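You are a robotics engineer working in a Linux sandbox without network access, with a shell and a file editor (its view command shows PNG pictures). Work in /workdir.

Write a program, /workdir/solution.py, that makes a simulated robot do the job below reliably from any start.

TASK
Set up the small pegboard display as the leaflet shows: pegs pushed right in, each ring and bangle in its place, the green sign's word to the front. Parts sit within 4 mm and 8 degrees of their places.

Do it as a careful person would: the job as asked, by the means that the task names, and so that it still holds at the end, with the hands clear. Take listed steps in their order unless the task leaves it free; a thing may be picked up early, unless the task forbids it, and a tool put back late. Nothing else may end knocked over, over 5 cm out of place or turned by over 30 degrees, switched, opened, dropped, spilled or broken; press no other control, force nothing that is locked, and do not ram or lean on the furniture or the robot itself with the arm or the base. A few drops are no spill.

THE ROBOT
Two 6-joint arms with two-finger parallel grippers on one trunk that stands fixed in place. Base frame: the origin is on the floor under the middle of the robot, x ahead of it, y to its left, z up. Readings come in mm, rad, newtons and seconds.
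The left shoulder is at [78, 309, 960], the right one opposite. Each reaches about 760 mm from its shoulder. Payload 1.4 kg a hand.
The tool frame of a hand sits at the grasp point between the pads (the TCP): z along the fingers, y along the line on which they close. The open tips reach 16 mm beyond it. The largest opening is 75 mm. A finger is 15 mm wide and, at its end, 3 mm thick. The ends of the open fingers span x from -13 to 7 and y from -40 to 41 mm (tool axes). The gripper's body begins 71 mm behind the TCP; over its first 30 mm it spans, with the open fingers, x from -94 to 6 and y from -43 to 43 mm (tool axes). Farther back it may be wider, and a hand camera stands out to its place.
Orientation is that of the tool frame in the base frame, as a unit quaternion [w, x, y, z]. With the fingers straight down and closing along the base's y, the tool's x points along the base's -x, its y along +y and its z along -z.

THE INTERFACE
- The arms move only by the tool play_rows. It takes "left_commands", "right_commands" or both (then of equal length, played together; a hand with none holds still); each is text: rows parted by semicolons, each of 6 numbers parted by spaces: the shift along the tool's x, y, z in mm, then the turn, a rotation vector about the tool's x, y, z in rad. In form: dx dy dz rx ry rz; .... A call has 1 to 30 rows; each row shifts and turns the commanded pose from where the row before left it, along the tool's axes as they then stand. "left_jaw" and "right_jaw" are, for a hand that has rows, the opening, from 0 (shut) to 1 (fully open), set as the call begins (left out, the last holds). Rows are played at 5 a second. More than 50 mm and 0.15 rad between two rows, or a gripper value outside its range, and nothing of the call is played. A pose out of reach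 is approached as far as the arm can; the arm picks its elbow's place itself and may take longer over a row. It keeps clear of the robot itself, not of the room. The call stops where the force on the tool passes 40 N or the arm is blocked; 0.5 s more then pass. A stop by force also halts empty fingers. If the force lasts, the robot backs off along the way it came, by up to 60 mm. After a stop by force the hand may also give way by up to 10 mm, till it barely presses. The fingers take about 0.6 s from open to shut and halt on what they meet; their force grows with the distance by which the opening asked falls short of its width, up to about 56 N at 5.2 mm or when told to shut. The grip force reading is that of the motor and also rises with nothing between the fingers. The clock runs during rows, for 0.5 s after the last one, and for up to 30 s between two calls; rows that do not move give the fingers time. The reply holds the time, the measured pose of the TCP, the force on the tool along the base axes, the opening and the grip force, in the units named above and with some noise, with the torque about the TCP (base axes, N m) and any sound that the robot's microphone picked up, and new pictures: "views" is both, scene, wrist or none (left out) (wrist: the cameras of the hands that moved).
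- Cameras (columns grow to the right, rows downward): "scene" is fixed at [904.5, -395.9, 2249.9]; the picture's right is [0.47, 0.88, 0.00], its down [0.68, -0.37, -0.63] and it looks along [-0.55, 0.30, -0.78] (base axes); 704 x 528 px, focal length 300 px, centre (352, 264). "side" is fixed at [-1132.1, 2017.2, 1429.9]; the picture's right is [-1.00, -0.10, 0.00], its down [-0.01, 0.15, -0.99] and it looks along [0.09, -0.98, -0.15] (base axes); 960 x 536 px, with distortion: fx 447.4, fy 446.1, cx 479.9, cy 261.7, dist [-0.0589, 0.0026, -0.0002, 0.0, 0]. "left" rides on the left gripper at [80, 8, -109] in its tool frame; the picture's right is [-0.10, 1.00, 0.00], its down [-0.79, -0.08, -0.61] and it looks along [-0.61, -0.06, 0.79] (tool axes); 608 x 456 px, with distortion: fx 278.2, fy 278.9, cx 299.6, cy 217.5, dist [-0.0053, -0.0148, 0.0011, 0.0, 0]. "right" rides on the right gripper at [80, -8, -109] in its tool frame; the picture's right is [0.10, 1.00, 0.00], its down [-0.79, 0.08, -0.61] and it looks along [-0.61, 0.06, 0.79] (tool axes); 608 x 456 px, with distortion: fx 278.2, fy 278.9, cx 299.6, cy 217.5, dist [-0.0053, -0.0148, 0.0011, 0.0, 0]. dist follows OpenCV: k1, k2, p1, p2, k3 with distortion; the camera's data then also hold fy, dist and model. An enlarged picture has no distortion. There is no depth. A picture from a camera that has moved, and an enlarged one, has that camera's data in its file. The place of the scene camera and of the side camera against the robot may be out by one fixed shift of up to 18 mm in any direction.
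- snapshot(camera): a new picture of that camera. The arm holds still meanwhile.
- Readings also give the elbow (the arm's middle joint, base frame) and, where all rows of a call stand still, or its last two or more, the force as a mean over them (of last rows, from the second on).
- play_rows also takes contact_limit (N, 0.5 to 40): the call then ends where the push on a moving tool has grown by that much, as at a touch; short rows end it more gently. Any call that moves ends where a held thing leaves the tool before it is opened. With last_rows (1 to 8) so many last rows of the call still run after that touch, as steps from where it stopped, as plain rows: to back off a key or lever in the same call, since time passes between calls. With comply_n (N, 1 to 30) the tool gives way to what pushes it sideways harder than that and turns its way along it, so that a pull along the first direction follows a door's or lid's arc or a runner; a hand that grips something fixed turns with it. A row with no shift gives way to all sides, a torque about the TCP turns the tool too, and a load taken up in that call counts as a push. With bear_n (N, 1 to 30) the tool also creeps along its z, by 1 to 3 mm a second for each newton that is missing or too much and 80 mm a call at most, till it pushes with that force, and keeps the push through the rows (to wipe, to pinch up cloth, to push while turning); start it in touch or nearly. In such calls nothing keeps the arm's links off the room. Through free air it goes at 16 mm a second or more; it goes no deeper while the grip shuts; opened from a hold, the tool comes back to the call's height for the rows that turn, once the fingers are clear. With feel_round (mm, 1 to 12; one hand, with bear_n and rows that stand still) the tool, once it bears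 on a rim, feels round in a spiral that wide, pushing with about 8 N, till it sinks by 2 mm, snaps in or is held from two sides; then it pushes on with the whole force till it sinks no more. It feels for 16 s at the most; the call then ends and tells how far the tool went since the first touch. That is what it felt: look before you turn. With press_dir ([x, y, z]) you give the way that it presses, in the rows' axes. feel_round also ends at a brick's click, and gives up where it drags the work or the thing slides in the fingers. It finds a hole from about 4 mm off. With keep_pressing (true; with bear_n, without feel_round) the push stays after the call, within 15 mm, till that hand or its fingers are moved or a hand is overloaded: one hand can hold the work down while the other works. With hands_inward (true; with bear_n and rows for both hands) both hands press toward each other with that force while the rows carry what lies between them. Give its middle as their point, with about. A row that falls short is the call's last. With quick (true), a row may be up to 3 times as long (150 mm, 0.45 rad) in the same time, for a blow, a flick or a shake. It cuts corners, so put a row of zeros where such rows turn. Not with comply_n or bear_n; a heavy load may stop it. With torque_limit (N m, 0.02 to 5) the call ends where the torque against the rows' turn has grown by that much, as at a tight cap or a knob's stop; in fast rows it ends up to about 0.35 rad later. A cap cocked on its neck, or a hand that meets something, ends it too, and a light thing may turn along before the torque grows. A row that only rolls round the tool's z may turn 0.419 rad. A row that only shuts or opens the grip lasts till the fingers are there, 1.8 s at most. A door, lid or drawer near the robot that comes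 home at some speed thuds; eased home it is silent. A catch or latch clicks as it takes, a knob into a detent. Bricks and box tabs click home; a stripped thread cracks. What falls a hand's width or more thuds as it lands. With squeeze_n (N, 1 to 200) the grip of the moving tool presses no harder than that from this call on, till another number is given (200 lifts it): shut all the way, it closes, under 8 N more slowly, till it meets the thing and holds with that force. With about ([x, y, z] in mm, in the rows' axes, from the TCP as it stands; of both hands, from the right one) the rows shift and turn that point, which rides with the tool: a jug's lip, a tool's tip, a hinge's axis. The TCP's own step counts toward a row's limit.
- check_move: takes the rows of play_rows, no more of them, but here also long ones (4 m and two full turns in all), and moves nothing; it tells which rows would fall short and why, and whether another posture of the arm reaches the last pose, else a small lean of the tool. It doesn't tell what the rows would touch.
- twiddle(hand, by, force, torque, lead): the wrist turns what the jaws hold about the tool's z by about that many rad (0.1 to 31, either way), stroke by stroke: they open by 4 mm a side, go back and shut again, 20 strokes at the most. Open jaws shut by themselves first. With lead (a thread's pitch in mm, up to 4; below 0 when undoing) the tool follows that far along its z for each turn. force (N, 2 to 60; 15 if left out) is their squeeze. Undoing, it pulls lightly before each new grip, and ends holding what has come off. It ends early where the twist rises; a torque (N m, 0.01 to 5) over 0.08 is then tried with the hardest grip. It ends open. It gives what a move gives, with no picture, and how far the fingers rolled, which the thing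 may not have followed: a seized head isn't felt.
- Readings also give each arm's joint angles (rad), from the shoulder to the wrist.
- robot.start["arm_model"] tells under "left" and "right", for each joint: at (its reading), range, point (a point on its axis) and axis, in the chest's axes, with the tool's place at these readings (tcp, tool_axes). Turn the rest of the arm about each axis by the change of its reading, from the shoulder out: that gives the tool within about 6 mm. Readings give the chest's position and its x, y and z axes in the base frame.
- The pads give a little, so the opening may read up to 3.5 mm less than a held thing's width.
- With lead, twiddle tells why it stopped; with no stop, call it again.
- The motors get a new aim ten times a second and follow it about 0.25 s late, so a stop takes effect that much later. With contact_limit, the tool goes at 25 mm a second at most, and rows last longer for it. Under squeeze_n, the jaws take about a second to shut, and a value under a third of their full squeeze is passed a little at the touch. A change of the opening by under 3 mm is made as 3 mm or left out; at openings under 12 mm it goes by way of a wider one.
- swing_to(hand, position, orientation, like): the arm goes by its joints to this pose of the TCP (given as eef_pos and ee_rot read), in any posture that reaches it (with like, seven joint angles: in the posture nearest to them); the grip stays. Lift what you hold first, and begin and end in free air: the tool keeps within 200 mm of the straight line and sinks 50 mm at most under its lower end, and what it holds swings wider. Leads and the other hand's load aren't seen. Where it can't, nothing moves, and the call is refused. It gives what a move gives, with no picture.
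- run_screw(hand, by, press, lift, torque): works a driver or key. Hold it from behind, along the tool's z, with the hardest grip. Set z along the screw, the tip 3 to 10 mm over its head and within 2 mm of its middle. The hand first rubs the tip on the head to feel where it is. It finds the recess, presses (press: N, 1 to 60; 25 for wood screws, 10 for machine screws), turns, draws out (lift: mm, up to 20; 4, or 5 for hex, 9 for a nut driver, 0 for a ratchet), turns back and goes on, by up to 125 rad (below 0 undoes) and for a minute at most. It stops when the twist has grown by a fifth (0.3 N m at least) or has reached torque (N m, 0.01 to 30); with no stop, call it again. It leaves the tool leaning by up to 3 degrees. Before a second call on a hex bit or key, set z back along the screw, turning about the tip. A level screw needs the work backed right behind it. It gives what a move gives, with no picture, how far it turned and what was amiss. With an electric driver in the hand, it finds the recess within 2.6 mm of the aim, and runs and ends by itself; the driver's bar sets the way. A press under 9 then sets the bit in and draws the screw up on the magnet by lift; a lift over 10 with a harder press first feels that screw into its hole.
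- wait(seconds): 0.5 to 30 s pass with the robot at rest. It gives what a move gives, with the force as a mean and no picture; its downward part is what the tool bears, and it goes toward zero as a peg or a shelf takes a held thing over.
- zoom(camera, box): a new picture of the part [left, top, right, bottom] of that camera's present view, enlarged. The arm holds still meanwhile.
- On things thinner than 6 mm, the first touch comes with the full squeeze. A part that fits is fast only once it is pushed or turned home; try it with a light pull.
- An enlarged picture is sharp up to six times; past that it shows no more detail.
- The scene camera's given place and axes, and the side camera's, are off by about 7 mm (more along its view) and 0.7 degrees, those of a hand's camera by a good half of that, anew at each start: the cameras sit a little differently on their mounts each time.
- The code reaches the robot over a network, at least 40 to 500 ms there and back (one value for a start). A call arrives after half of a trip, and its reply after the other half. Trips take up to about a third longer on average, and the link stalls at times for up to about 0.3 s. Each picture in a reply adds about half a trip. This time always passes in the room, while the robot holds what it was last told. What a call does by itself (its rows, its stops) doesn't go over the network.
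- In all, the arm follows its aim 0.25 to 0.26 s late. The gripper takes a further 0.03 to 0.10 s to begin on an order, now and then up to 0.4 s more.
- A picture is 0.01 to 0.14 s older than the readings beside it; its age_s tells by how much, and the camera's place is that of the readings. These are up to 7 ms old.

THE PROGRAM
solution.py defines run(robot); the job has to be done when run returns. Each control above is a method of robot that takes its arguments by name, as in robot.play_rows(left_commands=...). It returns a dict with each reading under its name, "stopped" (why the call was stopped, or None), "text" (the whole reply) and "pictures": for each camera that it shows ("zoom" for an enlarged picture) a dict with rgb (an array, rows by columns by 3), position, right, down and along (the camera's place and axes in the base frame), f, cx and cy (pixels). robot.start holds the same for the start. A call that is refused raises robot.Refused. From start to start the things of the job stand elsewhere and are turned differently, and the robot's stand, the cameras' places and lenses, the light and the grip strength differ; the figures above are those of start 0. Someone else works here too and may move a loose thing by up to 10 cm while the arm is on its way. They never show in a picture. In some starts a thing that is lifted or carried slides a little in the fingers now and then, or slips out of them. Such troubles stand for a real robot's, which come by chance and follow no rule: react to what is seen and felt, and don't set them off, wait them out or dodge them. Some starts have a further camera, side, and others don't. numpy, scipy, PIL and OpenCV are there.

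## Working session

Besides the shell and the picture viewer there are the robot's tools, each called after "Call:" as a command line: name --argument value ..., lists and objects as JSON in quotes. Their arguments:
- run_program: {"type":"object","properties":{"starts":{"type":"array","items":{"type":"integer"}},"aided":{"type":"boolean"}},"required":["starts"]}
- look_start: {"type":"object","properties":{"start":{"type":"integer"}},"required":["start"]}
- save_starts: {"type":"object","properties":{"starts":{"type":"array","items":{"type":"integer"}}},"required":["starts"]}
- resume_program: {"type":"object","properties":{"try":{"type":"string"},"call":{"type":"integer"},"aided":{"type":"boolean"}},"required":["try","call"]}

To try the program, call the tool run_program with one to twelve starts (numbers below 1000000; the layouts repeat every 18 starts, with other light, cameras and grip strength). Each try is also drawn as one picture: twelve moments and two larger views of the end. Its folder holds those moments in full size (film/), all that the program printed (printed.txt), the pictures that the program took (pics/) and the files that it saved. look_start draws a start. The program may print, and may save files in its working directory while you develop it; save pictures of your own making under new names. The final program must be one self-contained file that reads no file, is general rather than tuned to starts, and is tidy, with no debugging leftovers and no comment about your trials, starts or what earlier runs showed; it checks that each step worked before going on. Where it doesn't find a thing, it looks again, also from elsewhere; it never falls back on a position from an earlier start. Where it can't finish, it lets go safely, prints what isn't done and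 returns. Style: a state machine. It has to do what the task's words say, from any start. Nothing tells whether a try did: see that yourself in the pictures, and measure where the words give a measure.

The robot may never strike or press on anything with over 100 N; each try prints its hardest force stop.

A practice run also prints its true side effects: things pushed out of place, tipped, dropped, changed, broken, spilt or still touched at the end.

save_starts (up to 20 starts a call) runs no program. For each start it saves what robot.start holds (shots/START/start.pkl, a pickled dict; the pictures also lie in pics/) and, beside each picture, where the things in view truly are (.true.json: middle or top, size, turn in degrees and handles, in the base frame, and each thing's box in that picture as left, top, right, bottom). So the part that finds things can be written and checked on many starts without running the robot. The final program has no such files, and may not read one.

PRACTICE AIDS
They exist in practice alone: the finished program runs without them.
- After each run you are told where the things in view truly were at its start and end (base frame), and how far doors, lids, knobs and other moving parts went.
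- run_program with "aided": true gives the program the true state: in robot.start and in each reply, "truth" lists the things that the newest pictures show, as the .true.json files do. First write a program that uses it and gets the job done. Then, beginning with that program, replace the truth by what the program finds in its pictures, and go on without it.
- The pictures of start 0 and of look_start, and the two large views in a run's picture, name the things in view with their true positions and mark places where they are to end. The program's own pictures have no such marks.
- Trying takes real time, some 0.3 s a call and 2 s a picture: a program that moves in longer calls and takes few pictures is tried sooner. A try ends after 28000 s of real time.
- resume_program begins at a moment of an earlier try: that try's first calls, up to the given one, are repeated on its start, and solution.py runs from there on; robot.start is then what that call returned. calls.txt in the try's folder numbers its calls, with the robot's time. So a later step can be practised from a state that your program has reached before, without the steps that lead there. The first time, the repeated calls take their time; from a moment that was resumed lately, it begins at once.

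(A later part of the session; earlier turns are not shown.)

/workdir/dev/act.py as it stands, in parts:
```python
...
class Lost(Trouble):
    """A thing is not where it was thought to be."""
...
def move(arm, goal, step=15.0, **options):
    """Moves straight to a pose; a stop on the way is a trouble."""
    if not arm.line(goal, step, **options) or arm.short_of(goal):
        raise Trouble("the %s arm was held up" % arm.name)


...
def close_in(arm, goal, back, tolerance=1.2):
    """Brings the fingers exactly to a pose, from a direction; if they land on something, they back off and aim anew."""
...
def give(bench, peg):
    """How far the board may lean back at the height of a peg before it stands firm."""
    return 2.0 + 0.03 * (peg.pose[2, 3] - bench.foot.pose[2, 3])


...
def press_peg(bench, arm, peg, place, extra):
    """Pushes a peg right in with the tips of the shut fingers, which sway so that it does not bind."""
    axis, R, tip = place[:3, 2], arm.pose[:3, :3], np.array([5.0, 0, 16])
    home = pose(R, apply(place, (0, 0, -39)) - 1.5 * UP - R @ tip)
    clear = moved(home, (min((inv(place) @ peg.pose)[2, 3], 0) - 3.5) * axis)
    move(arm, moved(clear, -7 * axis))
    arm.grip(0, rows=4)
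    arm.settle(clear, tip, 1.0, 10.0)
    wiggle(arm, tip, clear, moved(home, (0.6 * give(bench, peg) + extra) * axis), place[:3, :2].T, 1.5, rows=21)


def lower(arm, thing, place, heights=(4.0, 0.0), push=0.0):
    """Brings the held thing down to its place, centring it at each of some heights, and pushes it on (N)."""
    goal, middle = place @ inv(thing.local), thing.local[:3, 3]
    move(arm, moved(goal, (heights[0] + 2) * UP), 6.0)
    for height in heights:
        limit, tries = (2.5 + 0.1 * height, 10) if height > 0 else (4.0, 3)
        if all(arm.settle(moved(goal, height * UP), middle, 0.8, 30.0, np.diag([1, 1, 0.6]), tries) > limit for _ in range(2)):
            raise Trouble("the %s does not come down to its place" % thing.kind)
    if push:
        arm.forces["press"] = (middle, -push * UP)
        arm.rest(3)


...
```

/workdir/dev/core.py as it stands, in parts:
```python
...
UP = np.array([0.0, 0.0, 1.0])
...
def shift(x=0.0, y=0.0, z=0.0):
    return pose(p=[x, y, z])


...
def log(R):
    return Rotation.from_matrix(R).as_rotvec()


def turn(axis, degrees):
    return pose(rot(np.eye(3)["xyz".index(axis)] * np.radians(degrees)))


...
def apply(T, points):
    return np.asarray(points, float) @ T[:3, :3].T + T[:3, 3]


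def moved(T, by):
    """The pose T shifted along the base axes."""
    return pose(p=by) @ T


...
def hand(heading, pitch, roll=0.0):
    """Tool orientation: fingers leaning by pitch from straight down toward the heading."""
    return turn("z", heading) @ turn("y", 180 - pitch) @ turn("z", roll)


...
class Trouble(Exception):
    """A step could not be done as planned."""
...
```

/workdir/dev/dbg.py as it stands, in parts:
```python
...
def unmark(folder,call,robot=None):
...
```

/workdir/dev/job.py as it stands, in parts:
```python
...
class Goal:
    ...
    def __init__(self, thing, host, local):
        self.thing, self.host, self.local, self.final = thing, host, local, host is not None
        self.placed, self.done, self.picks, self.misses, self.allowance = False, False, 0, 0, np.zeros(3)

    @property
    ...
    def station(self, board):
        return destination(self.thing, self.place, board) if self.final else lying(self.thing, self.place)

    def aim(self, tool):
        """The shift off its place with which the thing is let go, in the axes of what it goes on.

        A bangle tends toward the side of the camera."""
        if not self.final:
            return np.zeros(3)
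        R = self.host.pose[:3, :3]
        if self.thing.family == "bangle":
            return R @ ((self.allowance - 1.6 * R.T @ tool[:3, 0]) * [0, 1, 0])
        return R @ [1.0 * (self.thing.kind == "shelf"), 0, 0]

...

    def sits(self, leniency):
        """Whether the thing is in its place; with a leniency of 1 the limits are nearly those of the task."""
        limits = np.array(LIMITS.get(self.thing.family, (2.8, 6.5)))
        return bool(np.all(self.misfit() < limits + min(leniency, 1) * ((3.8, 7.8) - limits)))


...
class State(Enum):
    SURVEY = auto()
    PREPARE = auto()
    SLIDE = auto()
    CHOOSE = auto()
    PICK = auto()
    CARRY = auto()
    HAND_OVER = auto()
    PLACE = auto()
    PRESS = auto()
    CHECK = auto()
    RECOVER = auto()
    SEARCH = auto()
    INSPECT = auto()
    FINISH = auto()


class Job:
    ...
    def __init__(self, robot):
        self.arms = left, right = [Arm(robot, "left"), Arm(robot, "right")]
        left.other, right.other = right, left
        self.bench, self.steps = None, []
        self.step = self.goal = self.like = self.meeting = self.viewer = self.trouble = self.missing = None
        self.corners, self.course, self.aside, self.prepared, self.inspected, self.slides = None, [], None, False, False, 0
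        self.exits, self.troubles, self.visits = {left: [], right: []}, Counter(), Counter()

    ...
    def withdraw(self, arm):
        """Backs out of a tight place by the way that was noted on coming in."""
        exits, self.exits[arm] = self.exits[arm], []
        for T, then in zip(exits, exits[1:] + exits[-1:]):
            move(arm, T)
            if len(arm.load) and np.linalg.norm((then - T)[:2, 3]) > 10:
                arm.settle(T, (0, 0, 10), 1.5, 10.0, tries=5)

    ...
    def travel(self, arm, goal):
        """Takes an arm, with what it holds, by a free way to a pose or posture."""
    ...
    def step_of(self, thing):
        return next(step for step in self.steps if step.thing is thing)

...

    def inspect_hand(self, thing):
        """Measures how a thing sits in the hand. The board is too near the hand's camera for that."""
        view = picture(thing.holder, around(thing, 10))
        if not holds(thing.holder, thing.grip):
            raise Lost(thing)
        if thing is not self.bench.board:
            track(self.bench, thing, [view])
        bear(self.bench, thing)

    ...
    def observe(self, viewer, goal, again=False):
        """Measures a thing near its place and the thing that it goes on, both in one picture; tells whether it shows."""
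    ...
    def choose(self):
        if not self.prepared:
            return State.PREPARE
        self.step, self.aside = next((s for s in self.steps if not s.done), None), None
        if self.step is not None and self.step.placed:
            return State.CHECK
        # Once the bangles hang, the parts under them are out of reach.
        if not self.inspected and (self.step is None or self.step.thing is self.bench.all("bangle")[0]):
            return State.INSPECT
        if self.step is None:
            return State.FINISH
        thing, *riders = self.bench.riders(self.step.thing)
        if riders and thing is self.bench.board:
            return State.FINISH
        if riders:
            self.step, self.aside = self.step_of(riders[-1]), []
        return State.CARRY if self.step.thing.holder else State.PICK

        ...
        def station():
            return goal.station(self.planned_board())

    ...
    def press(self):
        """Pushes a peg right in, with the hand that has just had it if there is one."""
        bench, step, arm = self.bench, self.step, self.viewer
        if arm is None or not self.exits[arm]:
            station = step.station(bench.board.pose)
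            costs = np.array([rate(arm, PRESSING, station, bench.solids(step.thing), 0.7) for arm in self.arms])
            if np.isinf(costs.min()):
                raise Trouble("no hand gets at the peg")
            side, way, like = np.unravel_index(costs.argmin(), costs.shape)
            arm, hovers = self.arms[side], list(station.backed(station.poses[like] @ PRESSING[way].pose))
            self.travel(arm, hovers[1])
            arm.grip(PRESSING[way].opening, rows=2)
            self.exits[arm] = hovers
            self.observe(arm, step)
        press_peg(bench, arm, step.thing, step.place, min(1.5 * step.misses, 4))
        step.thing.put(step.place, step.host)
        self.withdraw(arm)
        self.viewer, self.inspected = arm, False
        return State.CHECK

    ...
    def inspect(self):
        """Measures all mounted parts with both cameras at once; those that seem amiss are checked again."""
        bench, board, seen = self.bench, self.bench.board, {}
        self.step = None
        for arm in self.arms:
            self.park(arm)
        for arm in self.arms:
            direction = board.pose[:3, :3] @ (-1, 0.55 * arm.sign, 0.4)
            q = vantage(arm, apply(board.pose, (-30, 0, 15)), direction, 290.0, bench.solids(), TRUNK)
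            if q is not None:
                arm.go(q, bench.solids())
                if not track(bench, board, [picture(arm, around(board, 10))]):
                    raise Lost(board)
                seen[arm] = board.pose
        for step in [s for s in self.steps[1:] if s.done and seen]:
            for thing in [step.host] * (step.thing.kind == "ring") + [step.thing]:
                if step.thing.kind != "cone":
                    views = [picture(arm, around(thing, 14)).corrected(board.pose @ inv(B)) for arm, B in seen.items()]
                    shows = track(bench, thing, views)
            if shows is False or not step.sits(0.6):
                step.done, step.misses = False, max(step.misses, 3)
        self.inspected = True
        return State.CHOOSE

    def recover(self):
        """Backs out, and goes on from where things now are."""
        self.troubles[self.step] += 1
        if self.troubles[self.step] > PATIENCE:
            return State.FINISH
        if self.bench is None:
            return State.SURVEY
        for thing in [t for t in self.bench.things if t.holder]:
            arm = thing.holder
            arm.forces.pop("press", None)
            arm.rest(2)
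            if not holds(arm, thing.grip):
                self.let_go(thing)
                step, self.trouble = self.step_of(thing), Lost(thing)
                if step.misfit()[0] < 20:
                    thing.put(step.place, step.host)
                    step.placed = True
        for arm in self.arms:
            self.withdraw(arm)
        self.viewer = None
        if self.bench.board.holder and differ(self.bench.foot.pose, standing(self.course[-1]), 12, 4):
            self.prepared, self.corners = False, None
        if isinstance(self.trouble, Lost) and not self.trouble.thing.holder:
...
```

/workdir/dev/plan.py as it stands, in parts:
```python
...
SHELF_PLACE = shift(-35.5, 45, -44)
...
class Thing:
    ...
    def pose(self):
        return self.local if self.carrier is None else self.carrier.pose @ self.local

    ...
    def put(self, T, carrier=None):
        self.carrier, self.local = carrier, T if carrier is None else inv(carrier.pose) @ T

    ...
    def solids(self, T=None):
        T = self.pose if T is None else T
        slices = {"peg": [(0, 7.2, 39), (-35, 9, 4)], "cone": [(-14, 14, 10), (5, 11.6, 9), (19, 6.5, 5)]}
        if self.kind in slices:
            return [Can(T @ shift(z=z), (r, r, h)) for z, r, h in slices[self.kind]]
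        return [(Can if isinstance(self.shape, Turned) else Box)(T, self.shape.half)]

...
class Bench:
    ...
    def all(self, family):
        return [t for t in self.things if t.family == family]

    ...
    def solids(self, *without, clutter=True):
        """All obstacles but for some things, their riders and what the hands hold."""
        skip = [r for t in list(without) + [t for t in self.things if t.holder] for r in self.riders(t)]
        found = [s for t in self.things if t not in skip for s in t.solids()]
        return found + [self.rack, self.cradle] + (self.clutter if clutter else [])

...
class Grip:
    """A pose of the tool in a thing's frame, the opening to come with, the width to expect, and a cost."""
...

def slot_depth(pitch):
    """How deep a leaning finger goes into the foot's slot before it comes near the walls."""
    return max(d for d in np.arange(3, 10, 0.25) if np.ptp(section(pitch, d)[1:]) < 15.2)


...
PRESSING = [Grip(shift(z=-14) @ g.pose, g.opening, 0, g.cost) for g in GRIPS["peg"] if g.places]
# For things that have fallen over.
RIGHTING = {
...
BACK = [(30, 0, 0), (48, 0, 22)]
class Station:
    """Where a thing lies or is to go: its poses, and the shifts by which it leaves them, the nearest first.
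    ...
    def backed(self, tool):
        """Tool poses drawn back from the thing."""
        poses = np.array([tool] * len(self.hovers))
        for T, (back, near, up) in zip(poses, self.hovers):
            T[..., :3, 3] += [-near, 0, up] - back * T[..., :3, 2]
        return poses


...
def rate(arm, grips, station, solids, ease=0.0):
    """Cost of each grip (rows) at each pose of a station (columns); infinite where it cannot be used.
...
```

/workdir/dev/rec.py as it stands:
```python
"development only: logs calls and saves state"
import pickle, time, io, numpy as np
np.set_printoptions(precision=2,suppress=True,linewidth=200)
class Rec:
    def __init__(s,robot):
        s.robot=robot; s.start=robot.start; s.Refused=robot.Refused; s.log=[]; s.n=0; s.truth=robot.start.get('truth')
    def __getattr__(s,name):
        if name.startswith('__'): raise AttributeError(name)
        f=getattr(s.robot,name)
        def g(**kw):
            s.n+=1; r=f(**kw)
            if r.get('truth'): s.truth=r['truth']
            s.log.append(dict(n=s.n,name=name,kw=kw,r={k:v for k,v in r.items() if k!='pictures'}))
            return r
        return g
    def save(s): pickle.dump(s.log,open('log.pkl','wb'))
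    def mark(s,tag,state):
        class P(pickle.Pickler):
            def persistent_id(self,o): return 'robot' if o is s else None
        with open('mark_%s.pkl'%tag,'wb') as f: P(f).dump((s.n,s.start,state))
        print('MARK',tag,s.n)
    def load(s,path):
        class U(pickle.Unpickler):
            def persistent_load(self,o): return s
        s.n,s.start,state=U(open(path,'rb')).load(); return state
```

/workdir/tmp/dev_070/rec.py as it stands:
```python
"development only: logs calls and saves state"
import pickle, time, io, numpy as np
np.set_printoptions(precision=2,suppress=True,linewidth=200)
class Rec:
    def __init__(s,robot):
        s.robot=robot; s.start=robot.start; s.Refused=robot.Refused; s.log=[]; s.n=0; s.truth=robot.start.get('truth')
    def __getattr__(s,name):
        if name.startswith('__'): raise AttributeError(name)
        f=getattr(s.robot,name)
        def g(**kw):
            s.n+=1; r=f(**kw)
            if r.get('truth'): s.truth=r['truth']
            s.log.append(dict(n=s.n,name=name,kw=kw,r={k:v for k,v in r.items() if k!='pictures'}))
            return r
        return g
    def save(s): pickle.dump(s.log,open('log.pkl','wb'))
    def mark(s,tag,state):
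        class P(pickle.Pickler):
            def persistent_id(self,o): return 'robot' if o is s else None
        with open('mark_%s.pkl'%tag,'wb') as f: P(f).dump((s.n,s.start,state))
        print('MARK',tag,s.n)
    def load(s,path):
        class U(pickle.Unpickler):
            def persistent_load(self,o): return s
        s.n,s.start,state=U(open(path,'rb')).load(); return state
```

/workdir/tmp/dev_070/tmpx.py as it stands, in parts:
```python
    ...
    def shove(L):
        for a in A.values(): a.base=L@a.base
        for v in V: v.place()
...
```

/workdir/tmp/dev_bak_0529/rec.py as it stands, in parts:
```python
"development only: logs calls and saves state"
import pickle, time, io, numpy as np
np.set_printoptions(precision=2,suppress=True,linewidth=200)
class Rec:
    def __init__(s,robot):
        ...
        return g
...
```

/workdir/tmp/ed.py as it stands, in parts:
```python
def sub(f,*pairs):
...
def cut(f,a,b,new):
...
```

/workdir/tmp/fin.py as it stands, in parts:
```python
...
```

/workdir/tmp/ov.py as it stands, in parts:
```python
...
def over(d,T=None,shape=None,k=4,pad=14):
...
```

```bash
cd /workdir; cat dev/dbg.py; cat tmp/full.sh tmp/res.sh; ls runs | tail -30
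```

```text
"development only: logs, marks and resumes"
import os; os.environ["OMP_NUM_THREADS"]=os.environ["OPENBLAS_NUM_THREADS"]="1"
import sys,os,time,pickle,traceback,json,glob; sys.path.insert(0,'/workdir/tmp')
import core,see,find,plan,act,job
from job import *
from rec import Rec
cv2.setNumThreads(1)
G=type('G',(),dict(E=None,robot=None,job=None,t0=time.time(),pic=0,stop=None,fits=[]))
SAVE_SIGHTS=True
NAME={'foot':'display foot','board':'small pegboard','shelf':'ring shelf','peg':'display peg','cone':'ring cone','ring':'wide band ring','bangle':'resin bangle','sign':'header sign'}
def _lost(s,thing,text='the %s is not where it was'): Trouble.__init__(s,text%getattr(thing,'kind','?')); s.thing=thing
Lost.__init__=_lost
def P(*a):
    with open('log.txt','a') as f: print('[%d]'%G.robot.n,*a,file=f)
def truth_of(thing,T=None):
    T=thing.pose if T is None else T
    c=[t for t in (G.robot.truth or []) if t['name']==NAME[thing.family] and 'centre' in t]
    if not c or G.E is None: return None
    p=apply(G.E,T[:3,3]); t=min(c,key=lambda t:np.linalg.norm(p-t['centre']))
    return t,p-t['centre']
def align(bench):
    src=[];dst=[]; G.E=np.eye(4)
    f=truth_of(bench.foot)
    if f is None: G.E=None; return
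    G.E=pose(p=-f[1])
    for it in range(3):
        src=[];dst=[]
        for th in bench.things:
            r=truth_of(th)
            if r is not None and np.linalg.norm(r[1])<(16,6,3)[it] and th.kind!='board': src.append(th.pose[:3,3]); dst.append(r[0]['centre'])
        if len(src)<3: return
        src=np.array(src);dst=np.array(dst); a=src-src.mean(0); b=dst-dst.mean(0)
        R=turn('z',np.degrees(np.arctan2((a[:,0]*b[:,1]-a[:,1]*b[:,0]).sum(),(a[:,:2]*b[:,:2]).sum())))
        G.E=pose(p=dst.mean(0)*[1,1,0])@R@pose(p=-src.mean(0)*[1,1,0])
    P('aligned',len(src),np.abs(apply(G.E,src)-dst).max(0))
_fit=see.careful_fit
def fit_(*a,**k):
    f=_fit(*a,**k); G.fits=G.fits[-8:]+[(f,a[:8])]; return f
act.careful_fit=fit_
_sight=act.sight
def sight_(bench,thing,views,*a,**k):
    T0=thing.pose; G.fits=[]; ok=_sight(bench,thing,views,*a,**k); f,args=min(G.fits,key=lambda x:np.abs(x[0].pose-thing.pose).sum()); r=truth_of(thing,f.pose); v=views[-1]
    fr=thing.holder.pose if thing.holder else np.eye(4)
    d=fr[:3,:3].T@(f.pose[:3,3]-T0[:3,3]); w=np.degrees(fr[:3,:3].T@log(f.pose[:3,:3]@T0[:3,:3].T))
    P('  sight',thing.kind,'held' if thing.holder else '','' if ok else 'FAILED','sup %.2f/%.2f n %d'%(f.support,f.edges,f.seen),'d',d.round(1),w.round(1),'' if r is None else 'err %s'%r[1].round(1))
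    if not hasattr(v,'im'): v.im=v.rgb[...,::-1].copy(); v.no=G.robot.n
    p,px,n,b=outline(args[0],f.pose,v,args[6] if len(args)>6 else ())
    for u in px: cv2.circle(v.im,(int(u[0]*8),int(u[1]*8)),8,(0,0,255) if thing.holder else (0,255,0),-1,cv2.LINE_AA,3)
    cv2.imwrite('s%04d.jpg'%v.no,v.im)
    if SAVE_SIGHTS:
        import copy,types
        w=copy.copy(v); w.arm=types.SimpleNamespace(grey=v.arm.grey,name=v.arm.name); w.blurs={}; del w.im
        w.rgb=cv2.imencode('.png',v.rgb,[cv2.IMWRITE_PNG_COMPRESSION,1])[1]; w.open=cv2.imencode('.png',v.open)[1]
        os.makedirs('sights',exist_ok=True)
        pickle.dump(dict(view=w,kind=thing.kind,args=args[:3]+(None,)+args[4:],pose=f.pose,held=bool(thing.holder),truth=r and r[0],E=G.E),open('sights/%d_%s.pkl'%(v.no,thing.kind),'wb'))
    return ok
act.sight=job.sight=sight_
_sunk=act.sunk
def sunk_(peg,view,place):
    r=_sunk(peg,view,place); P('  sunk %.1f'%r,apply(inv(place),apply(peg.pose,(0,0,38.8)))-[0,0,21.5],'tilt',np.degrees(inv(place)[:2,:3]@peg.pose[:3,2]).round(1)); return r
act.sunk=sunk_
_settle=Arm.settle
def settle_(s,*a,**k):
    n=G.robot.n; r=_settle(s,*a,**k); P('  settle %.2f in %d'%(r,G.robot.n-n)); return r
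Arm.settle=settle_
_take=Arm.take
def take_(s,r):
    x=[l for l in r['text'].split('\n') if l.strip() and not l.startswith(('clock','left_','right_','chest','head','truth')) and 'joints allow' not in l]
    if r['stopped'] or x: P('  !',s.name,r['stopped'],' '.join(x)[:300])
    return _take(s,r)
Arm.take=take_
_grip=Arm.grip
def grip_(s,gap,*a,**k):
    _grip(s,gap,*a,**k)
    if gap==0: P('  grip',s.name,s.gap)
Arm.grip=grip_
def ALL(t): return GRIPS[t.family]+RIGHTING.get(t.family,[])
def statics(j): return (j.bench.clutter+[a.postures for a in j.arms]) if j.bench else []
def mark(j,state):
    if j.bench is None: return
    st=statics(j)
    if not os.path.exists('static.pkl'): pickle.dump((st,G.robot.start),open('static.pkl','wb'))
    class Pk(pickle.Pickler):
        def persistent_id(s,o):
            if o is G.robot: return 'robot'
            for k,x in enumerate(st):
                if o is x: return k
    for a in j.arms: a.reply=None
    os.makedirs('marks',exist_ok=True)
    f='marks/%d.pkl'%G.robot.n
    if not os.path.exists(f): Pk(open(f,'wb')).dump((j,state,G.E))
def unmark(folder,call,robot=None):
    st,start=pickle.load(open(folder+'/static.pkl','rb'))
    class U(pickle.Unpickler):
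        def persistent_load(s,o): return robot if o=='robot' else st[o]
    j,state,E=U(open('%s/marks/%d.pkl'%(folder,call),'rb')).load()
    same=lambda t,g:next((h for h in ALL(t) if g is not None and np.allclose(h.pose,g.pose) and h.places==g.places),g)
    for t in j.bench.things: t.shape=KINDS[t.kind][0]; t.grip=same(t,t.grip); t.visited=getattr(t,'visited',[]); t.missed=getattr(t,'missed',[])
    if j.meeting and j.step and j.meeting[1]: j.meeting[1]=same(j.step.thing,j.meeting[1])
    j.visits=getattr(j,'visits',Counter())
    return j,state,E,start
_enter=Job.enter
def enter_(j,state):
    mark(j,state); t=time.process_time()
    if G.stop and G.stop(j,state): return None
    P(state.name,j.step.thing.kind if j.step else '','%.0fs'%(time.time()-G.t0))
    n=_enter(j,state)
    if n is State.RECOVER: P('  TROUBLE',j.trouble,[f.name for f in traceback.extract_tb(j.trouble.__traceback__)][1:]); j.trouble.__traceback__=None
    if state is State.SURVEY and j.bench: align(j.bench); P('foot',spot_of(j.bench.foot.pose))
    th=j.step.thing if j.step else None
    if state is State.INSPECT: P('  inspect',' '.join('%s %.1f/%.0f'%(s.thing.kind,*s.misfit()) for s in j.steps if s.placed))
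    if state is State.PICK and th.holder: P('  by',th.holder.name,ALL(th).index(th.grip))
    if state is State.CHECK: P('  misfit %.1f mm %.1f deg'%j.step.misfit(),(inv(j.step.host.pose)@th.pose-j.step.local)[:3,3])
    if state is State.SLIDE: P('  foot',spot_of(j.bench.foot.pose),'goal',j.course[-1])
    return n
Job.enter=enter_
def begin(robot,stop=None):
    G.robot=Rec(robot); G.stop=stop; G.job=Job(G.robot)
    try: G.job.run()
    finally: G.robot.save()
def resume(robot,folder,call,stop=None,before=None):
    G.robot=Rec(robot); G.stop=stop
    G.job,state,G.E,G.robot.start=unmark('/workdir/runs/'+folder,call,G.robot); G.robot.n=call
    if before: state=before(G.job) or state
    try: G.job.run(state)
    finally: G.robot.save()
#!/bin/bash
# usage: full.sh 'stop expression'
cat > /workdir/solution.py <<EOT
import sys; sys.path.insert(0,'/workdir/dev')
from dbg import *
def run(robot):
    begin(robot,lambda j,s: $1)
EOT
#!/bin/bash
# usage: res.sh folder call 'stop expression' ['before statement']
cat > /workdir/solution.py <<EOT
import sys; sys.path.insert(0,'/workdir/dev')
from dbg import *
def before(j):
    ${4:-pass}
def run(robot):
    resume(robot,'$1',$2,lambda j,s: $3,before)
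EOT
068_start118
068_start119
068_start120
069_start114
070_start121
070_start122
070_start123
070_start124
070_start125
070_start126
070_start127
070_start128
071_start129
071_start130
071_start131
071_start132
071_start133
071_start134
072_start135
072_start136
072_start137
072_start138
072_start139
072_start140
072_start141
072_start142
073_start139
074_start139
075_start139
076_start139
```

```bash
cd /workdir/tmp; export OMP_NUM_THREADS=1 OPENBLAS_NUM_THREADS=1; python fin.py 072; for d in ../runs/072*; do echo $d; grep -n "inspect\|INSPECT\|FINISH" $d/log.txt | tail -3 | cut -c1-330; done; cat dryA.txt | cut -c1-200; cat ts.py
```

```text
072_start135 14 peg0:2.7/ peg1:1.7/ peg2:1.5/ peg3:3.0/ peg4:4.3/ peg5:4.2/ ban0:2.9/-4 ban1:1.7/0 ban3:1.8/-1 con0:2.9/t3 con1:2.8/t3 she0:2.6/t3 rin0:2.9/t2 rin1:2.8/t2
072_start136 9 peg0:2.7/ peg1:2.7/ peg2:1.9/ peg3:1.8/ peg4:1.8/ peg5:1.8/ con0:3.4/t3 con1:2.9/t3 she0:3.8/t3
072_start137 14 peg0:2.7/ peg1:2.6/ peg2:1.5/ peg3:2.2/ peg4:2.1/ peg5:4.1/ ban0:2.9/6 ban1:2.1/21 ban3:2.6/5 con0:4.4/t4 con1:3.6/t4 she0:3.3/t4 rin0:4.9/t4 rin1:3.6/t3
072_start138 16 peg0:5.1/ peg1:2.9/ peg2:2.1/ peg3:1.8/ peg4:2.5/ peg5:3.0/ sig0:2.0/0t1 ban0:1.7/-1 ban1:2.3/30 ban2:2.1/14 ban3:1.7/1 con0:5.9/t4 con1:6.0/t4 she0:3.7/t4 rin0:6.5/t5 rin1:6.0/t3
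072_start139 0 
072_start140 15 peg0:2.9/ peg1:2.6/ peg2:1.9/ peg3:2.9/ peg4:2.5/ peg5:2.6/ ban0:1.7/3 ban1:2.2/3 ban2:2.9/10 ban3:1.6/5 con0:4.1/t4 con1:3.2/t4 she0:3.1/t4 rin0:5.0/t3 rin1:3.2/t1
072_start141 15 peg0:2.8/ peg1:2.6/ peg2:1.5/ peg3:2.0/ peg4:2.2/ peg5:1.9/ ban0:2.4/-5 ban1:2.4/29 ban2:2.1/6 ban3:1.7/1 con0:5.2/t4 con1:4.5/t4 she0:3.3/t4 rin0:5.2/t2 rin1:5.8/t3
072_start142 15 peg0:2.6/ peg1:2.5/ peg2:1.6/ peg3:3.2/ peg4:2.0/ peg5:3.1/ ban0:1.7/-2 ban1:2.3/-8 ban2:2.6/6 ban3:1.6/4 con0:3.0/t4 con1:3.7/t4 she0:3.2/t4 rin0:3.1/t5 rin1:3.7/t2
../runs/072_start135
592:[1248] INSPECT  1917s
611:[1320]   inspect board 1.3/1 peg 1.5/3 peg 1.6/2 peg 1.6/2 peg 1.6/3 peg 3.0/3 peg 3.5/3 shelf 1.8/3 cone 0.5/1 cone 1.5/1 ring 0.4/1 ring 0.2/1 orange 2.0/2 teal 0.9/3 pink 1.5/3 purple 1.7/3 sign 2.0/1
618:[1324] FINISH  1976s
../runs/072_start136
../runs/072_start137
612:[1252] INSPECT  1930s
631:[1324]   inspect board 1.1/1 peg 2.2/4 peg 1.8/4 peg 1.1/3 peg 1.2/3 peg 0.9/2 peg 2.1/3 shelf 2.8/3 cone 1.2/1 cone 1.0/1 ring 0.5/2 ring 0.5/1 orange 1.8/2 teal 1.6/2 pink 1.5/3 purple 2.0/2 sign 2.0/1
633:[1324] FINISH  1984s
../runs/072_start138
679:[1427] INSPECT  2427s
698:[1499]   inspect board 2.1/1 peg 1.0/2 peg 2.3/4 peg 1.4/3 peg 1.0/3 peg 0.9/3 peg 1.7/3 shelf 2.9/3 cone 1.8/1 cone 1.7/0 ring 0.5/1 ring 0.2/2 orange 1.3/2 teal 2.3/4 pink 2.2/1 purple 1.7/2 sign 2.0/1
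700:[1499] FINISH  2499s
../runs/072_start139
../runs/072_start140
630:[1290] INSPECT  1935s
649:[1362]   inspect board 1.5/1 peg 2.0/3 peg 2.1/3 peg 1.1/2 peg 1.1/3 peg 1.3/2 peg 1.1/3 shelf 1.9/3 cone 1.3/1 cone 1.7/2 ring 0.2/1 ring 0.3/2 orange 0.9/2 teal 1.0/2 pink 2.1/6 purple 0.2/2 sign 2.7/0
651:[1362] FINISH  1985s
../runs/072_start141
687:[1391] INSPECT  2088s
706:[1463]   inspect board 1.6/1 peg 2.1/4 peg 2.2/3 peg 1.5/3 peg 1.6/3 peg 1.4/3 peg 1.2/3 shelf 2.6/3 cone 1.6/1 cone 2.0/1 ring 0.2/1 ring 0.3/2 orange 1.9/2 teal 1.6/3 pink 2.3/2 purple 1.9/2 sign 1.6/0
708:[1463] FINISH  2139s
../runs/072_start142
638:[1319] INSPECT  1938s
657:[1391]   inspect board 1.7/1 peg 1.9/4 peg 1.6/4 peg 1.1/2 peg 1.0/3 peg 1.1/2 peg 0.9/3 shelf 1.9/3 cone 0.6/0 cone 1.4/1 ring 0.2/2 ring 0.4/2 orange 1.3/1 teal 1.2/2 pink 2.2/3 purple 1.3/2 sign 0.9/0
659:[1391] FINISH  1989s
L0 ~shelf:l2[398,254] ~sign:l3[678,366] slide[531,95,32] board:l2 q1.5 shelf:l5 > cone:r6[454,2] cone:l3 q1.6 cone:r8[356,212] cone:l0 q1.4 ring:r8[356,198] ring:l0 q1.5 ring:r8[356,198] ring:l1 q1.2 
"x offsets (foot frame) of mounted things over time, whenever they change: ts.py RUN c0 [c1]"
import sys,pickle; sys.path.insert(0,'/workdir/tmp')
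from tru import *
PL={k:v+SEAT[:3,3] for k,v in places().items()}; PL['small pegboard']=SEAT[None,:3,3]
AB={'display peg':'p','ring shelf':'S','ring cone':'c','wide band ring':'r','resin bangle':'b','header sign':'G','small pegboard':'B'}
def series(run):
    F=None
    for e in pickle.load(open('/workdir/runs/%s/log.pkl'%run,'rb')):
        tr=e['r'].get('truth') or []; out={}
        for t in tr:
            if t['name']=='display foot': F=pose(p=t['centre'])@turn('z',(t['yaw']+180)%180-90)
        if F is None: continue
        for t in tr:
            if t['name'] in PL and 'centre' in t:
                d=apply(inv(F),t['centre'])-PL[t['name']]; k=np.linalg.norm(d,axis=1).argmin()
                if np.linalg.norm(d[k])<12: out[AB[t['name']]+str(k)]=d[k]
        yield e,F,out
if __name__=='__main__':
    states={}
    for l in open('/workdir/runs/%s/log.txt'%sys.argv[1]):
        w=l.split()
        if len(w)>2 and w[1].isupper() and w[1] in('PLACE','CHECK','PICK','INSPECT','PRESS','RECOVER'): states[int(w[0][1:-1])]=w[1]+' '+w[2]
    keys='B0 p0 p1 S0 c0 r0 c1 r1 p3 p4 p5'.split(); last={}; old=None; print(' '*20,*['%5s'%k for k in keys])
    for e,F,out in series(sys.argv[1]):
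        last.update(out)
        if int(sys.argv[2])<=e['n']<=int((sys.argv+[99999])[3]):
            v=np.array([last.get(k,[np.nan])[0] for k in keys])
            if old is None or np.nanmax(np.abs(v-old[0]))>.55 or np.abs(F-old[1]).max()>0:
                old=v,F; print('%4d %-15s'%(e['n'],states[max(c for c in states if c<e['n'])]),*['%5.1f'%x for x in v],F[:2,3])
```

```bash
cd /workdir/tmp; export OMP_NUM_THREADS=1 OPENBLAS_NUM_THREADS=1; python ts.py 072_start135 200 | cut -c1-90 | awk 'NR==1 || NR%2==0' | head -60; grep -h "inspect " ../runs/072_start135/log.txt ../runs/072_start137/log.txt | cut -c1-200
```

```text
                        B0    p0    p1    S0    c0    r0    c1    r1    p3    p4    p5
 200 PLACE peg        -0.2  -5.9   nan   nan   nan   nan   nan   nan   nan   nan   nan [50
 202 PLACE peg        -0.2  -5.9   nan   nan   nan   nan   nan   nan   nan   nan   nan [50
 208 PRESS peg        -0.2  -1.8   nan   nan   nan   nan   nan   nan   nan   nan   nan [50
 268 PLACE peg        -0.2  -1.8   nan   nan   nan   nan   nan   nan   nan   nan   nan [50
 287 PRESS peg        -1.2  -1.8  -1.5   nan   nan   nan   nan   nan   nan   nan   nan [50
 355 PRESS peg         1.0  -0.8  -0.5   nan   nan   nan   nan   nan   nan   nan   nan [50
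 411 PLACE peg        -0.0  -1.8  -0.5   nan   nan   nan   nan   nan   nan   nan   nan [50
 427 PRESS peg        -1.0  -1.8  -1.5   nan   nan   nan   nan   nan  -1.6   nan   nan [51
 487 PLACE peg        -0.0  -0.8  -0.5   nan   nan   nan   nan   nan  -0.6   nan   nan [51
 507 PRESS peg         1.0  -0.8  -0.3   nan   nan   nan   nan   nan   1.3  -0.5   nan [51
 509 PRESS peg        -0.0  -0.8  -0.5   nan   nan   nan   nan   nan  -0.6  -2.2   nan [51
 568 PLACE peg        -0.0  -0.8  -0.5   nan   nan   nan   nan   nan  -0.6  -2.2  -6.3 [51
 575 PLACE peg        -0.0  -0.8  -0.5   nan   nan   nan   nan   nan  -0.6  -2.2  -0.2 [51
 581 PRESS peg        -0.0  -0.8  -0.5   nan   nan   nan   nan   nan  -0.6  -2.5  -0.2 [51
 642 PLACE shelf      -1.0  -1.8  -0.5   0.1   nan   nan   nan   nan  -2.8  -3.5  -3.4 [51
 723 PLACE cone       -1.0  -1.8  -0.5   0.1  -0.2   nan   nan   nan  -2.8  -3.5  -3.4 [51
 780 CHECK cone       -1.0  -1.8  -0.5   0.1  -0.2   nan   0.3   nan  -2.5  -4.4  -3.4 [51
 834 PLACE ring       -0.0  -0.8  -0.5   1.0   0.8   nan   1.3   nan  -1.6  -2.2  -2.4 [51
 849 PLACE ring       -1.0  -1.8  -1.5   0.1  -0.2  -0.2   0.3   nan  -3.5  -4.4  -3.4 [51
 951 PLACE ring       -1.0  -1.8  -0.5   0.1  -1.2  -1.2   1.1   1.1  -3.5  -4.4  -3.4 [51
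 953 PLACE ring       -1.0  -1.8  -0.5   0.1  -1.2  -1.2   0.3   0.3  -3.5  -4.4  -3.4 [51
 955 PLACE ring       -1.0  -1.8  -0.5   0.1  -1.2  -1.2   0.6  -0.4  -3.5  -4.4  -3.4 [51
1128 PLACE pink       -1.0  -1.8  -1.5   0.1  -1.2  -2.1   0.6  -0.6  -3.5  -4.2  -3.4 [51
1235 PLACE sign       -1.0  -1.8  -1.5   0.1  -1.2  -2.1  -0.4  -0.6  -3.5  -4.2  -3.4 [51
1239 PLACE sign       -1.0  -1.8  -0.5   0.1  -1.2  -1.2   0.6   0.3  -2.5  -3.2  -2.4 [51
1242 PLACE sign       -1.0  -1.8  -1.5   0.1  -2.1  -2.1  -0.6  -0.6  -3.5  -4.4  -3.4 [51
[1014]   inspect board 1.2/1 peg 1.4/3 peg 1.2/2 peg 0.9/2 peg 1.2/3 peg 2.3/2 peg 1.9/2 shelf 2.3/3 cone 0.8/1 cone 1.4/2 ring 0.4/1 ring 0.2/1
[1320]   inspect board 1.3/1 peg 1.5/3 peg 1.6/2 peg 1.6/2 peg 1.6/3 peg 3.0/3 peg 3.5/3 shelf 1.8/3 cone 0.5/1 cone 1.5/1 ring 0.4/1 ring 0.2/1 orange 2.0/2 teal 0.9/3 pink 1.5/3 purple 1.7/3 sign 2.
[930]   inspect board 1.2/1 peg 2.2/3 peg 1.6/3 peg 0.6/2 peg 1.4/2 peg 1.4/2 peg 2.2/2 shelf 1.8/3 cone 1.3/1 cone 0.6/1 ring 0.3/1 ring 0.4/1
[1017]   inspect board 1.0/1 peg 2.2/3 peg 1.6/3 peg 1.1/3 peg 1.7/3 peg 1.3/3 peg 2.1/2 shelf 2.2/3 cone 1.4/1 cone 0.4/1 ring 0.3/0 ring 0.1/0
[1324]   inspect board 1.1/1 peg 2.2/4 peg 1.8/4 peg 1.1/3 peg 1.2/3 peg 0.9/2 peg 2.1/3 shelf 2.8/3 cone 1.2/1 cone 1.0/1 ring 0.5/2 ring 0.5/1 orange 1.8/2 teal 1.6/2 pink 1.5/3 purple 2.0/2 sign 2.
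```

```bash
cd /workdir/tmp; export OMP_NUM_THREADS=1 OPENBLAS_NUM_THREADS=1; cat > ax.py <<'EOT'
import sys; sys.path.insert(0,'/workdir/dev')
from dbg import *
np.set_printoptions(precision=1,suppress=True,linewidth=200,sign=' ')
for pat in sys.argv[1:]:
  for f in sorted(glob.glob('/workdir/runs/%s*'%pat)):
    L=open(f+'/log.txt').read().split('\n')
    ns=[int(l.split()[0][1:-1]) for l in L if ' inspect ' in l]
    for n in ns[:1]+ns[1:][-1:]:
        try: j,s,E,st=unmark(f,n)
        except Exception as e: print(f,n,e); continue
        off=np.array([(s.thing.local-s.local)[:3,3] for s in j.steps[1:]])
        print(f[-12:],n,'pegs',off[:6,0],'shelf',off[6,0].round(1),'cones',off[7:9,0],'bangles',off[11:15,0] if j.steps[-1].done else '', 'lean %.1f'%np.degrees(j.bench.board.local[0,2]))
EOT
python ax.py 070 072; cat dryA.txt | cut -c1-200
```

```text
070_start121 1148 pegs [-1.  -0.6  0.9 -0.1  0.1  2.4] shelf 1.3 cones [-0.1 -2. ] bangles  lean -1.1
070_start121 1482 pegs [-1.4 -0.9 -0.2  1.   0.8  9.5] shelf -0.0 cones [ 0.3 -1.8] bangles [ 0.5 -0.9 -0.3 -1.9] lean -0.9
070_start122 1163 pegs [-0.3 -0.3 -0.5  0.2  1.   1.6] shelf 0.8 cones [-0.1  0.2] bangles  lean -0.7
070_start122 1502 pegs [-2.  -1.  -0.9 -0.5 -0.6 -0.5] shelf -0.9 cones [ 0.  -0.1] bangles [ 1.2  0.4  0.7 -0.2] lean -0.7
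070_start123 1051 pegs [-0.2 -0.5 -0.5 -0.6 -0.3 -0.3] shelf 0.1 cones [ 0.   0.7] bangles  lean -0.6
070_start123 1353 pegs [-0.3 -1.2 -0.3 -0.6 -0.5 -1.1] shelf -1.4 cones [ 0.   0.7] bangles [-1.  -1.3 -1.6  0.4] lean -0.6
070_start124 1275 pegs [-0.5  0.   0.7  0.2  0.6  1.7] shelf 0.9 cones [ 0.4 -2.3] bangles  lean -0.5
070_start124 1604 pegs [-0.4 -0.9  0.3 -0.5 -0.1  0.3] shelf -0.0 cones [ 0.3 -1.8] bangles [-1.2  1.9  2.   2. ] lean -0.7
070_start125 1051 pegs [-1.3 -0.6 -0.  -0.3 -0.5 -0.2] shelf 1.3 cones [-0.1  0.3] bangles  lean -0.8
070_start125 1400 pegs [-1.3 -0.9 -0.8 -0.4 -0.3 -0.2] shelf 0.5 cones [ 0.  -0.1] bangles [ 1.1  0.6 -0.1 -1.8] lean -0.9
070_start126 1158 pegs [ 2.1 -0.7 -0.8 -0.5 -0.9 -0.9] shelf -0.3 cones [ 0.2  0.1] bangles  lean -0.8
070_start126 1598 pegs [-1.5 -0.9 -1.1 -0.5 -0.7  0.4] shelf -0.7 cones [ 0.   0.2] bangles [ 1.1 -0.7 -0.7 -0.2] lean -0.8
070_start127 978 pegs [ 0.4 -0.4 -0.8  0.  -0.6 -0.9] shelf 0.7 cones [ 0.4  1. ] bangles  lean -0.6
070_start127 1253 pegs [-0.1 -0.4 -0.3  0.8  0.5  0.4] shelf 0.3 cones [-0.1  1.4] bangles [ 1.7  2.2  0.2 -0.9] lean -0.6
070_start128 1065 pegs [-0.3  0.1  0.5 -0.4 -0.6 -2. ] shelf 0.9 cones [ 0.3  1. ] bangles  lean -0.5
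070_start128 1549 pegs [-1.6 -1.7 -1.7 -1.5 -1.9 -1.5] shelf -1.5 cones [ 0.2  0.8] bangles [ 0.5 -0.4  0.5 -0. ] lean -0.6
072_start135 1014 pegs [-0.  -0.4 -0.2 -0.4 -1.9 -1.8] shelf 1.4 cones [ 0.8  1.3] bangles  lean -0.6
072_start135 1320 pegs [-0.3 -1.2 -1.5 -1.3 -2.7 -3.5] shelf 0.2 cones [ 0.5  1.4] bangles [-1.7  0.2 -0.4 -1.5] lean -0.6
072_start137 930 pegs [-1.3 -0.9 -0.3 -0.6 -1.1 -2. ] shelf 0.0 cones [-0.2  0.4] bangles  lean -0.6
072_start137 1324 pegs [-1.1 -0.8  0.2  0.  -0.4 -1.6] shelf -0.4 cones [-0.4 -0.5] bangles [-1.4  1.  -1.4 -0.6] lean -0.6
072_start138 1191 pegs [-0.5 -1.3  0.1  0.  -0.4 -0. ] shelf -0.9 cones [-0.7 -0.5] bangles  lean -1.0
072_start138 1499 pegs [-0.5 -1.7 -0.6 -0.1 -0.5 -1.4] shelf -1.3 cones [-1.5 -1.6] bangles [ 1.2 -0.2  2.   1.3] lean -0.9
072_start140 1053 pegs [ 3.2 -1.3 -0.9 -0.7 -0.7 -0.6] shelf 0.9 cones [-0.4  1.9] bangles  lean -0.6
072_start140 1362 pegs [-1.4 -1.8 -0.9 -0.7 -1.  -0.8] shelf -0.3 cones [-1.   1.2] bangles [ 0.3 -0.4 -2.   0.1] lean -0.8
072_start141 1024 pegs [-0.7 -0.7 -0.5 -0.4 -0.4 -0.6] shelf 1.1 cones [-0.5 -0.3] bangles  lean -0.7
072_start141 1463 pegs [-0.9 -1.8 -1.2 -0.6 -0.9 -0.7] shelf -1.0 cones [-1.3 -0.8] bangles [-0.5  0.1 -1.  -0.9] lean -0.8
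072_start142 1072 pegs [-0.4 -1.3 -0.5 -1.  -0.9 -0.7] shelf 0.9 cones [-0.4 -1.3] bangles  lean -0.8
072_start142 1391 pegs [-0.1 -0.9 -0.3 -0.1 -0.6 -0.4] shelf 0.7 cones [ 0.1 -1.3] bangles [ 1.   0.6 -1.2 -1.2] lean -0.8
L0 ~shelf:l2[398,254] ~sign:l3[678,366] slide[531,95,32] board:l2 q1.5 shelf:l5 > cone:r6[454,2] cone:l3 q1.6 cone:r8[356,212] cone:l0 q1.4 ring:r8[356,198] ring:l0 q1.5 ring:r8[356,198] ring:l1 q1.2 
L1 slide[506,76,28] board:l2 q1.5 shelf:r11 > cone:r7[300,240] cone:l1 q1.7 cone:r7[300,240] cone:l0 q1.5 ring:r8[244,226] ring:l0 q1.5 ring:r8[244,226] ring:l0 q1.4 orange:l3 teal:r0 pink:l3 purple:l
```

```bash
cd /workdir/tmp; cp -r ../dev dev_076; cat > e1.py <<'EOT'
from ed import *
sub('plan.py','''def slot_depth(pitch):''','''def shoving(heading, pitch, roll):
    """The tool pose, in a cone's frame, with the tips of the shut fingers in front of its base and just over the shelf."""
    tips = apply(hand(0, pitch, roll), [(x, y, 16) for x in (-7, 6) for y in (-3, 3)])
    return turn("z", heading) @ shift(-19 - tips[:, 0].max(), -tips[:, 1].mean(), -17.8 - tips[:, 2].min()) @ hand(0, pitch, roll)


def slot_depth(pitch):''',
'''# For things that have fallen over.''','''SHOVING = [Grip(shoving(h, p, r), 0, 0, abs(h) / 30 + 1.5 * (r == 0))
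           for h in (0, -15, 15, -30, 30) for p in (38, 50, 62, 74) for r in (0, -90, 90)]
# For things that have fallen over.''')
sub('act.py','''(0.6 * give(bench, peg) + extra)''','''(0.75 * give(bench, peg) + extra)''',
'''def lower(arm,''','''def shove(arm, start, by):
    """Pushes slowly with the tips of the shut fingers from a pose on, and draws them back."""
    close_in(arm, start, -start[:3, 2], 0.8)
    for goal in (moved(start, by), moved(start, UP)):
        move(arm, goal, 1.5, learn=0)


def lower(arm,''')
sub('job.py','''        self.placed, self.done, self.picks, self.misses, self.allowance = False, False, 0, 0, np.zeros(3)
''','''        self.placed, self.done, self.allowance = False, False, np.zeros(3)
        self.picks = self.misses = self.pushes = 0
''',
'''            return R @ ((self.allowance - 1.6 * R.T @ tool[:3, 0]) * [0, 1, 0])''',
'''            return R @ [0.7, self.allowance[1] - 1.6 * R[:, 1] @ tool[:3, 0], 0]''',
'''    def sits(self, leniency):''','''    def wants_push(self, finally_):
        """Whether a peg stands proud, or a cone is due to be pushed back from where it has crept on the sloping shelf."""
        if self.thing.kind == "peg":
            return self.pushes < 2 and (self.thing.local - self.local)[0, 3] < -1.6
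        return self.thing.kind == "cone" and finally_ and not self.pushes

    def sits(self, leniency):'''.replace('finally_','at_end'),
'''    INSPECT = auto()
''','''    INSPECT = auto()
    TIDY = auto()
''',
'''        self.bench, self.steps = None, []
''','''        self.bench, self.steps, self.untidy = None, [], []
''',
'''        # Once the bangles hang, the parts under them are out of reach.
''','''        if self.untidy:
            return State.TIDY
        # Once the bangles hang, the parts under them are out of reach.
''',
'''    def inspect_hand(self, thing):''','''    def point_at(self, thing, station, grips):
        """Brings an empty hand before a mounted thing that is to be pushed; returns the arm and the grip for that."""
        costs = np.array([rate(arm, grips, station, self.bench.solids(thing), 0.7) for arm in self.arms])
        if np.isinf(costs.min()):
            raise Trouble("no hand gets at the %s" % thing.kind)
        side, way, like = np.unravel_index(costs.argmin(), costs.shape)
        arm, hovers = self.arms[side], list(station.backed(station.poses[like] @ grips[way].pose))
        self.withdraw(arm)
        arm.grip(grips[way].opening, rows=4)
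        self.travel(arm, hovers[1])
        self.exits[arm] = hovers
        return arm, grips[way]

    def inspect_hand(self, thing):''',
'''        self.inspected = True
        return State.CHOOSE
''','''        self.inspected = True
        if all(step.done for step in self.steps if step.placed):
            self.untidy = [step for step in self.steps if step.wants_push(self.steps[-1].done)]
        return State.CHOOSE

    def tidy(self):
        """Pushes the next thing that stands too far forward toward the board; a cone takes the shelf along."""
        bench = self.bench
        step = self.step = self.untidy.pop(0)
        step.pushes += 1
        if step.thing.kind == "peg":
            step.misses = max(step.misses, 1)
            return State.PRESS
        inward = bench.board.pose[:3, 0]
        arm, grip = self.point_at(step.thing, Station(step.place, [11 * inward], BACK), SHOVING)
        if not self.observe(arm, self.step_of(bench.shelf)):
            raise Lost(bench.shelf)
        move(arm, self.exits[arm][0])
        self.inspected = False
        shove(arm, step.place @ grip.pose, (11 - (bench.shelf.local - SHELF_PLACE)[0, 3]) * inward)
        bench.shelf.local = moved(bench.shelf.local, [(SHELF_PLACE - bench.shelf.local)[0, 3] + 1, 0, 0])
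        step.thing.put(step.place @ shift(1.5), step.host)
        self.withdraw(arm)
        return State.CHOOSE
''')
cut('job.py','''            station = step.station(bench.board.pose)
            costs = np.array([rate(arm, PRESSING''','''            self.observe(arm, step)
        press_peg''','''            arm = self.point_at(step.thing, step.station(bench.board.pose), PRESSING)[0]
''')
sub('dbg.py','''    j.visits=getattr(j,'visits',Counter())
''','''    j.visits=getattr(j,'visits',Counter()); j.untidy=getattr(j,'untidy',[])
    for s in j.steps: s.pushes=getattr(s,'pushes',0)
''')
EOT
cat ed.py; python e1.py; grep -n "def press" -A16 ../dev/job.py; grep -n "shelf.*likes\|def likes" ../dev/*.py | head -3
```

```text
def sub(f,*pairs):
    p='/workdir/dev/'+f; s=open(p).read()
    for a,b in zip(pairs[::2],pairs[1::2]):
        assert s.count(a)==1,(s.count(a),a)
        s=s.replace(a,b)
    open(p,'w').write(s)
def cut(f,a,b,new):
    p='/workdir/dev/'+f; s=open(p).read(); i=s.index(a); j=s.index(b,i+1) if b else len(s)
    open(p,'w').write(s[:i]+new+s[j:])
525:    def press(self):
526-        """Pushes a peg right in, with the hand that has just had it if there is one."""
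527-        bench, step, arm = self.bench, self.step, self.viewer
528-        if arm is None or not self.exits[arm]:
529-            arm = self.point_at(step.thing, step.station(bench.board.pose), PRESSING)[0]
530-            self.observe(arm, step)
531-        press_peg(bench, arm, step.thing, step.place, min(1.5 * step.misses, 4))
532-        step.thing.put(step.place, step.host)
533-        self.withdraw(arm)
534-        self.viewer, self.inspected = arm, False
535-        return State.CHECK
536-
537-    def sink_board(self, arm, viewer, goal):
538-        """Sees to it that the board is so deep in the slot that it can be let go."""
539-        board, foot = goal.thing, goal.host
540-        for last in (False, False, True):
541-            if (board.pose - goal.place)[2, 3] < 20:
../dev/plan.py:82:    def likes(self, step=15):
```

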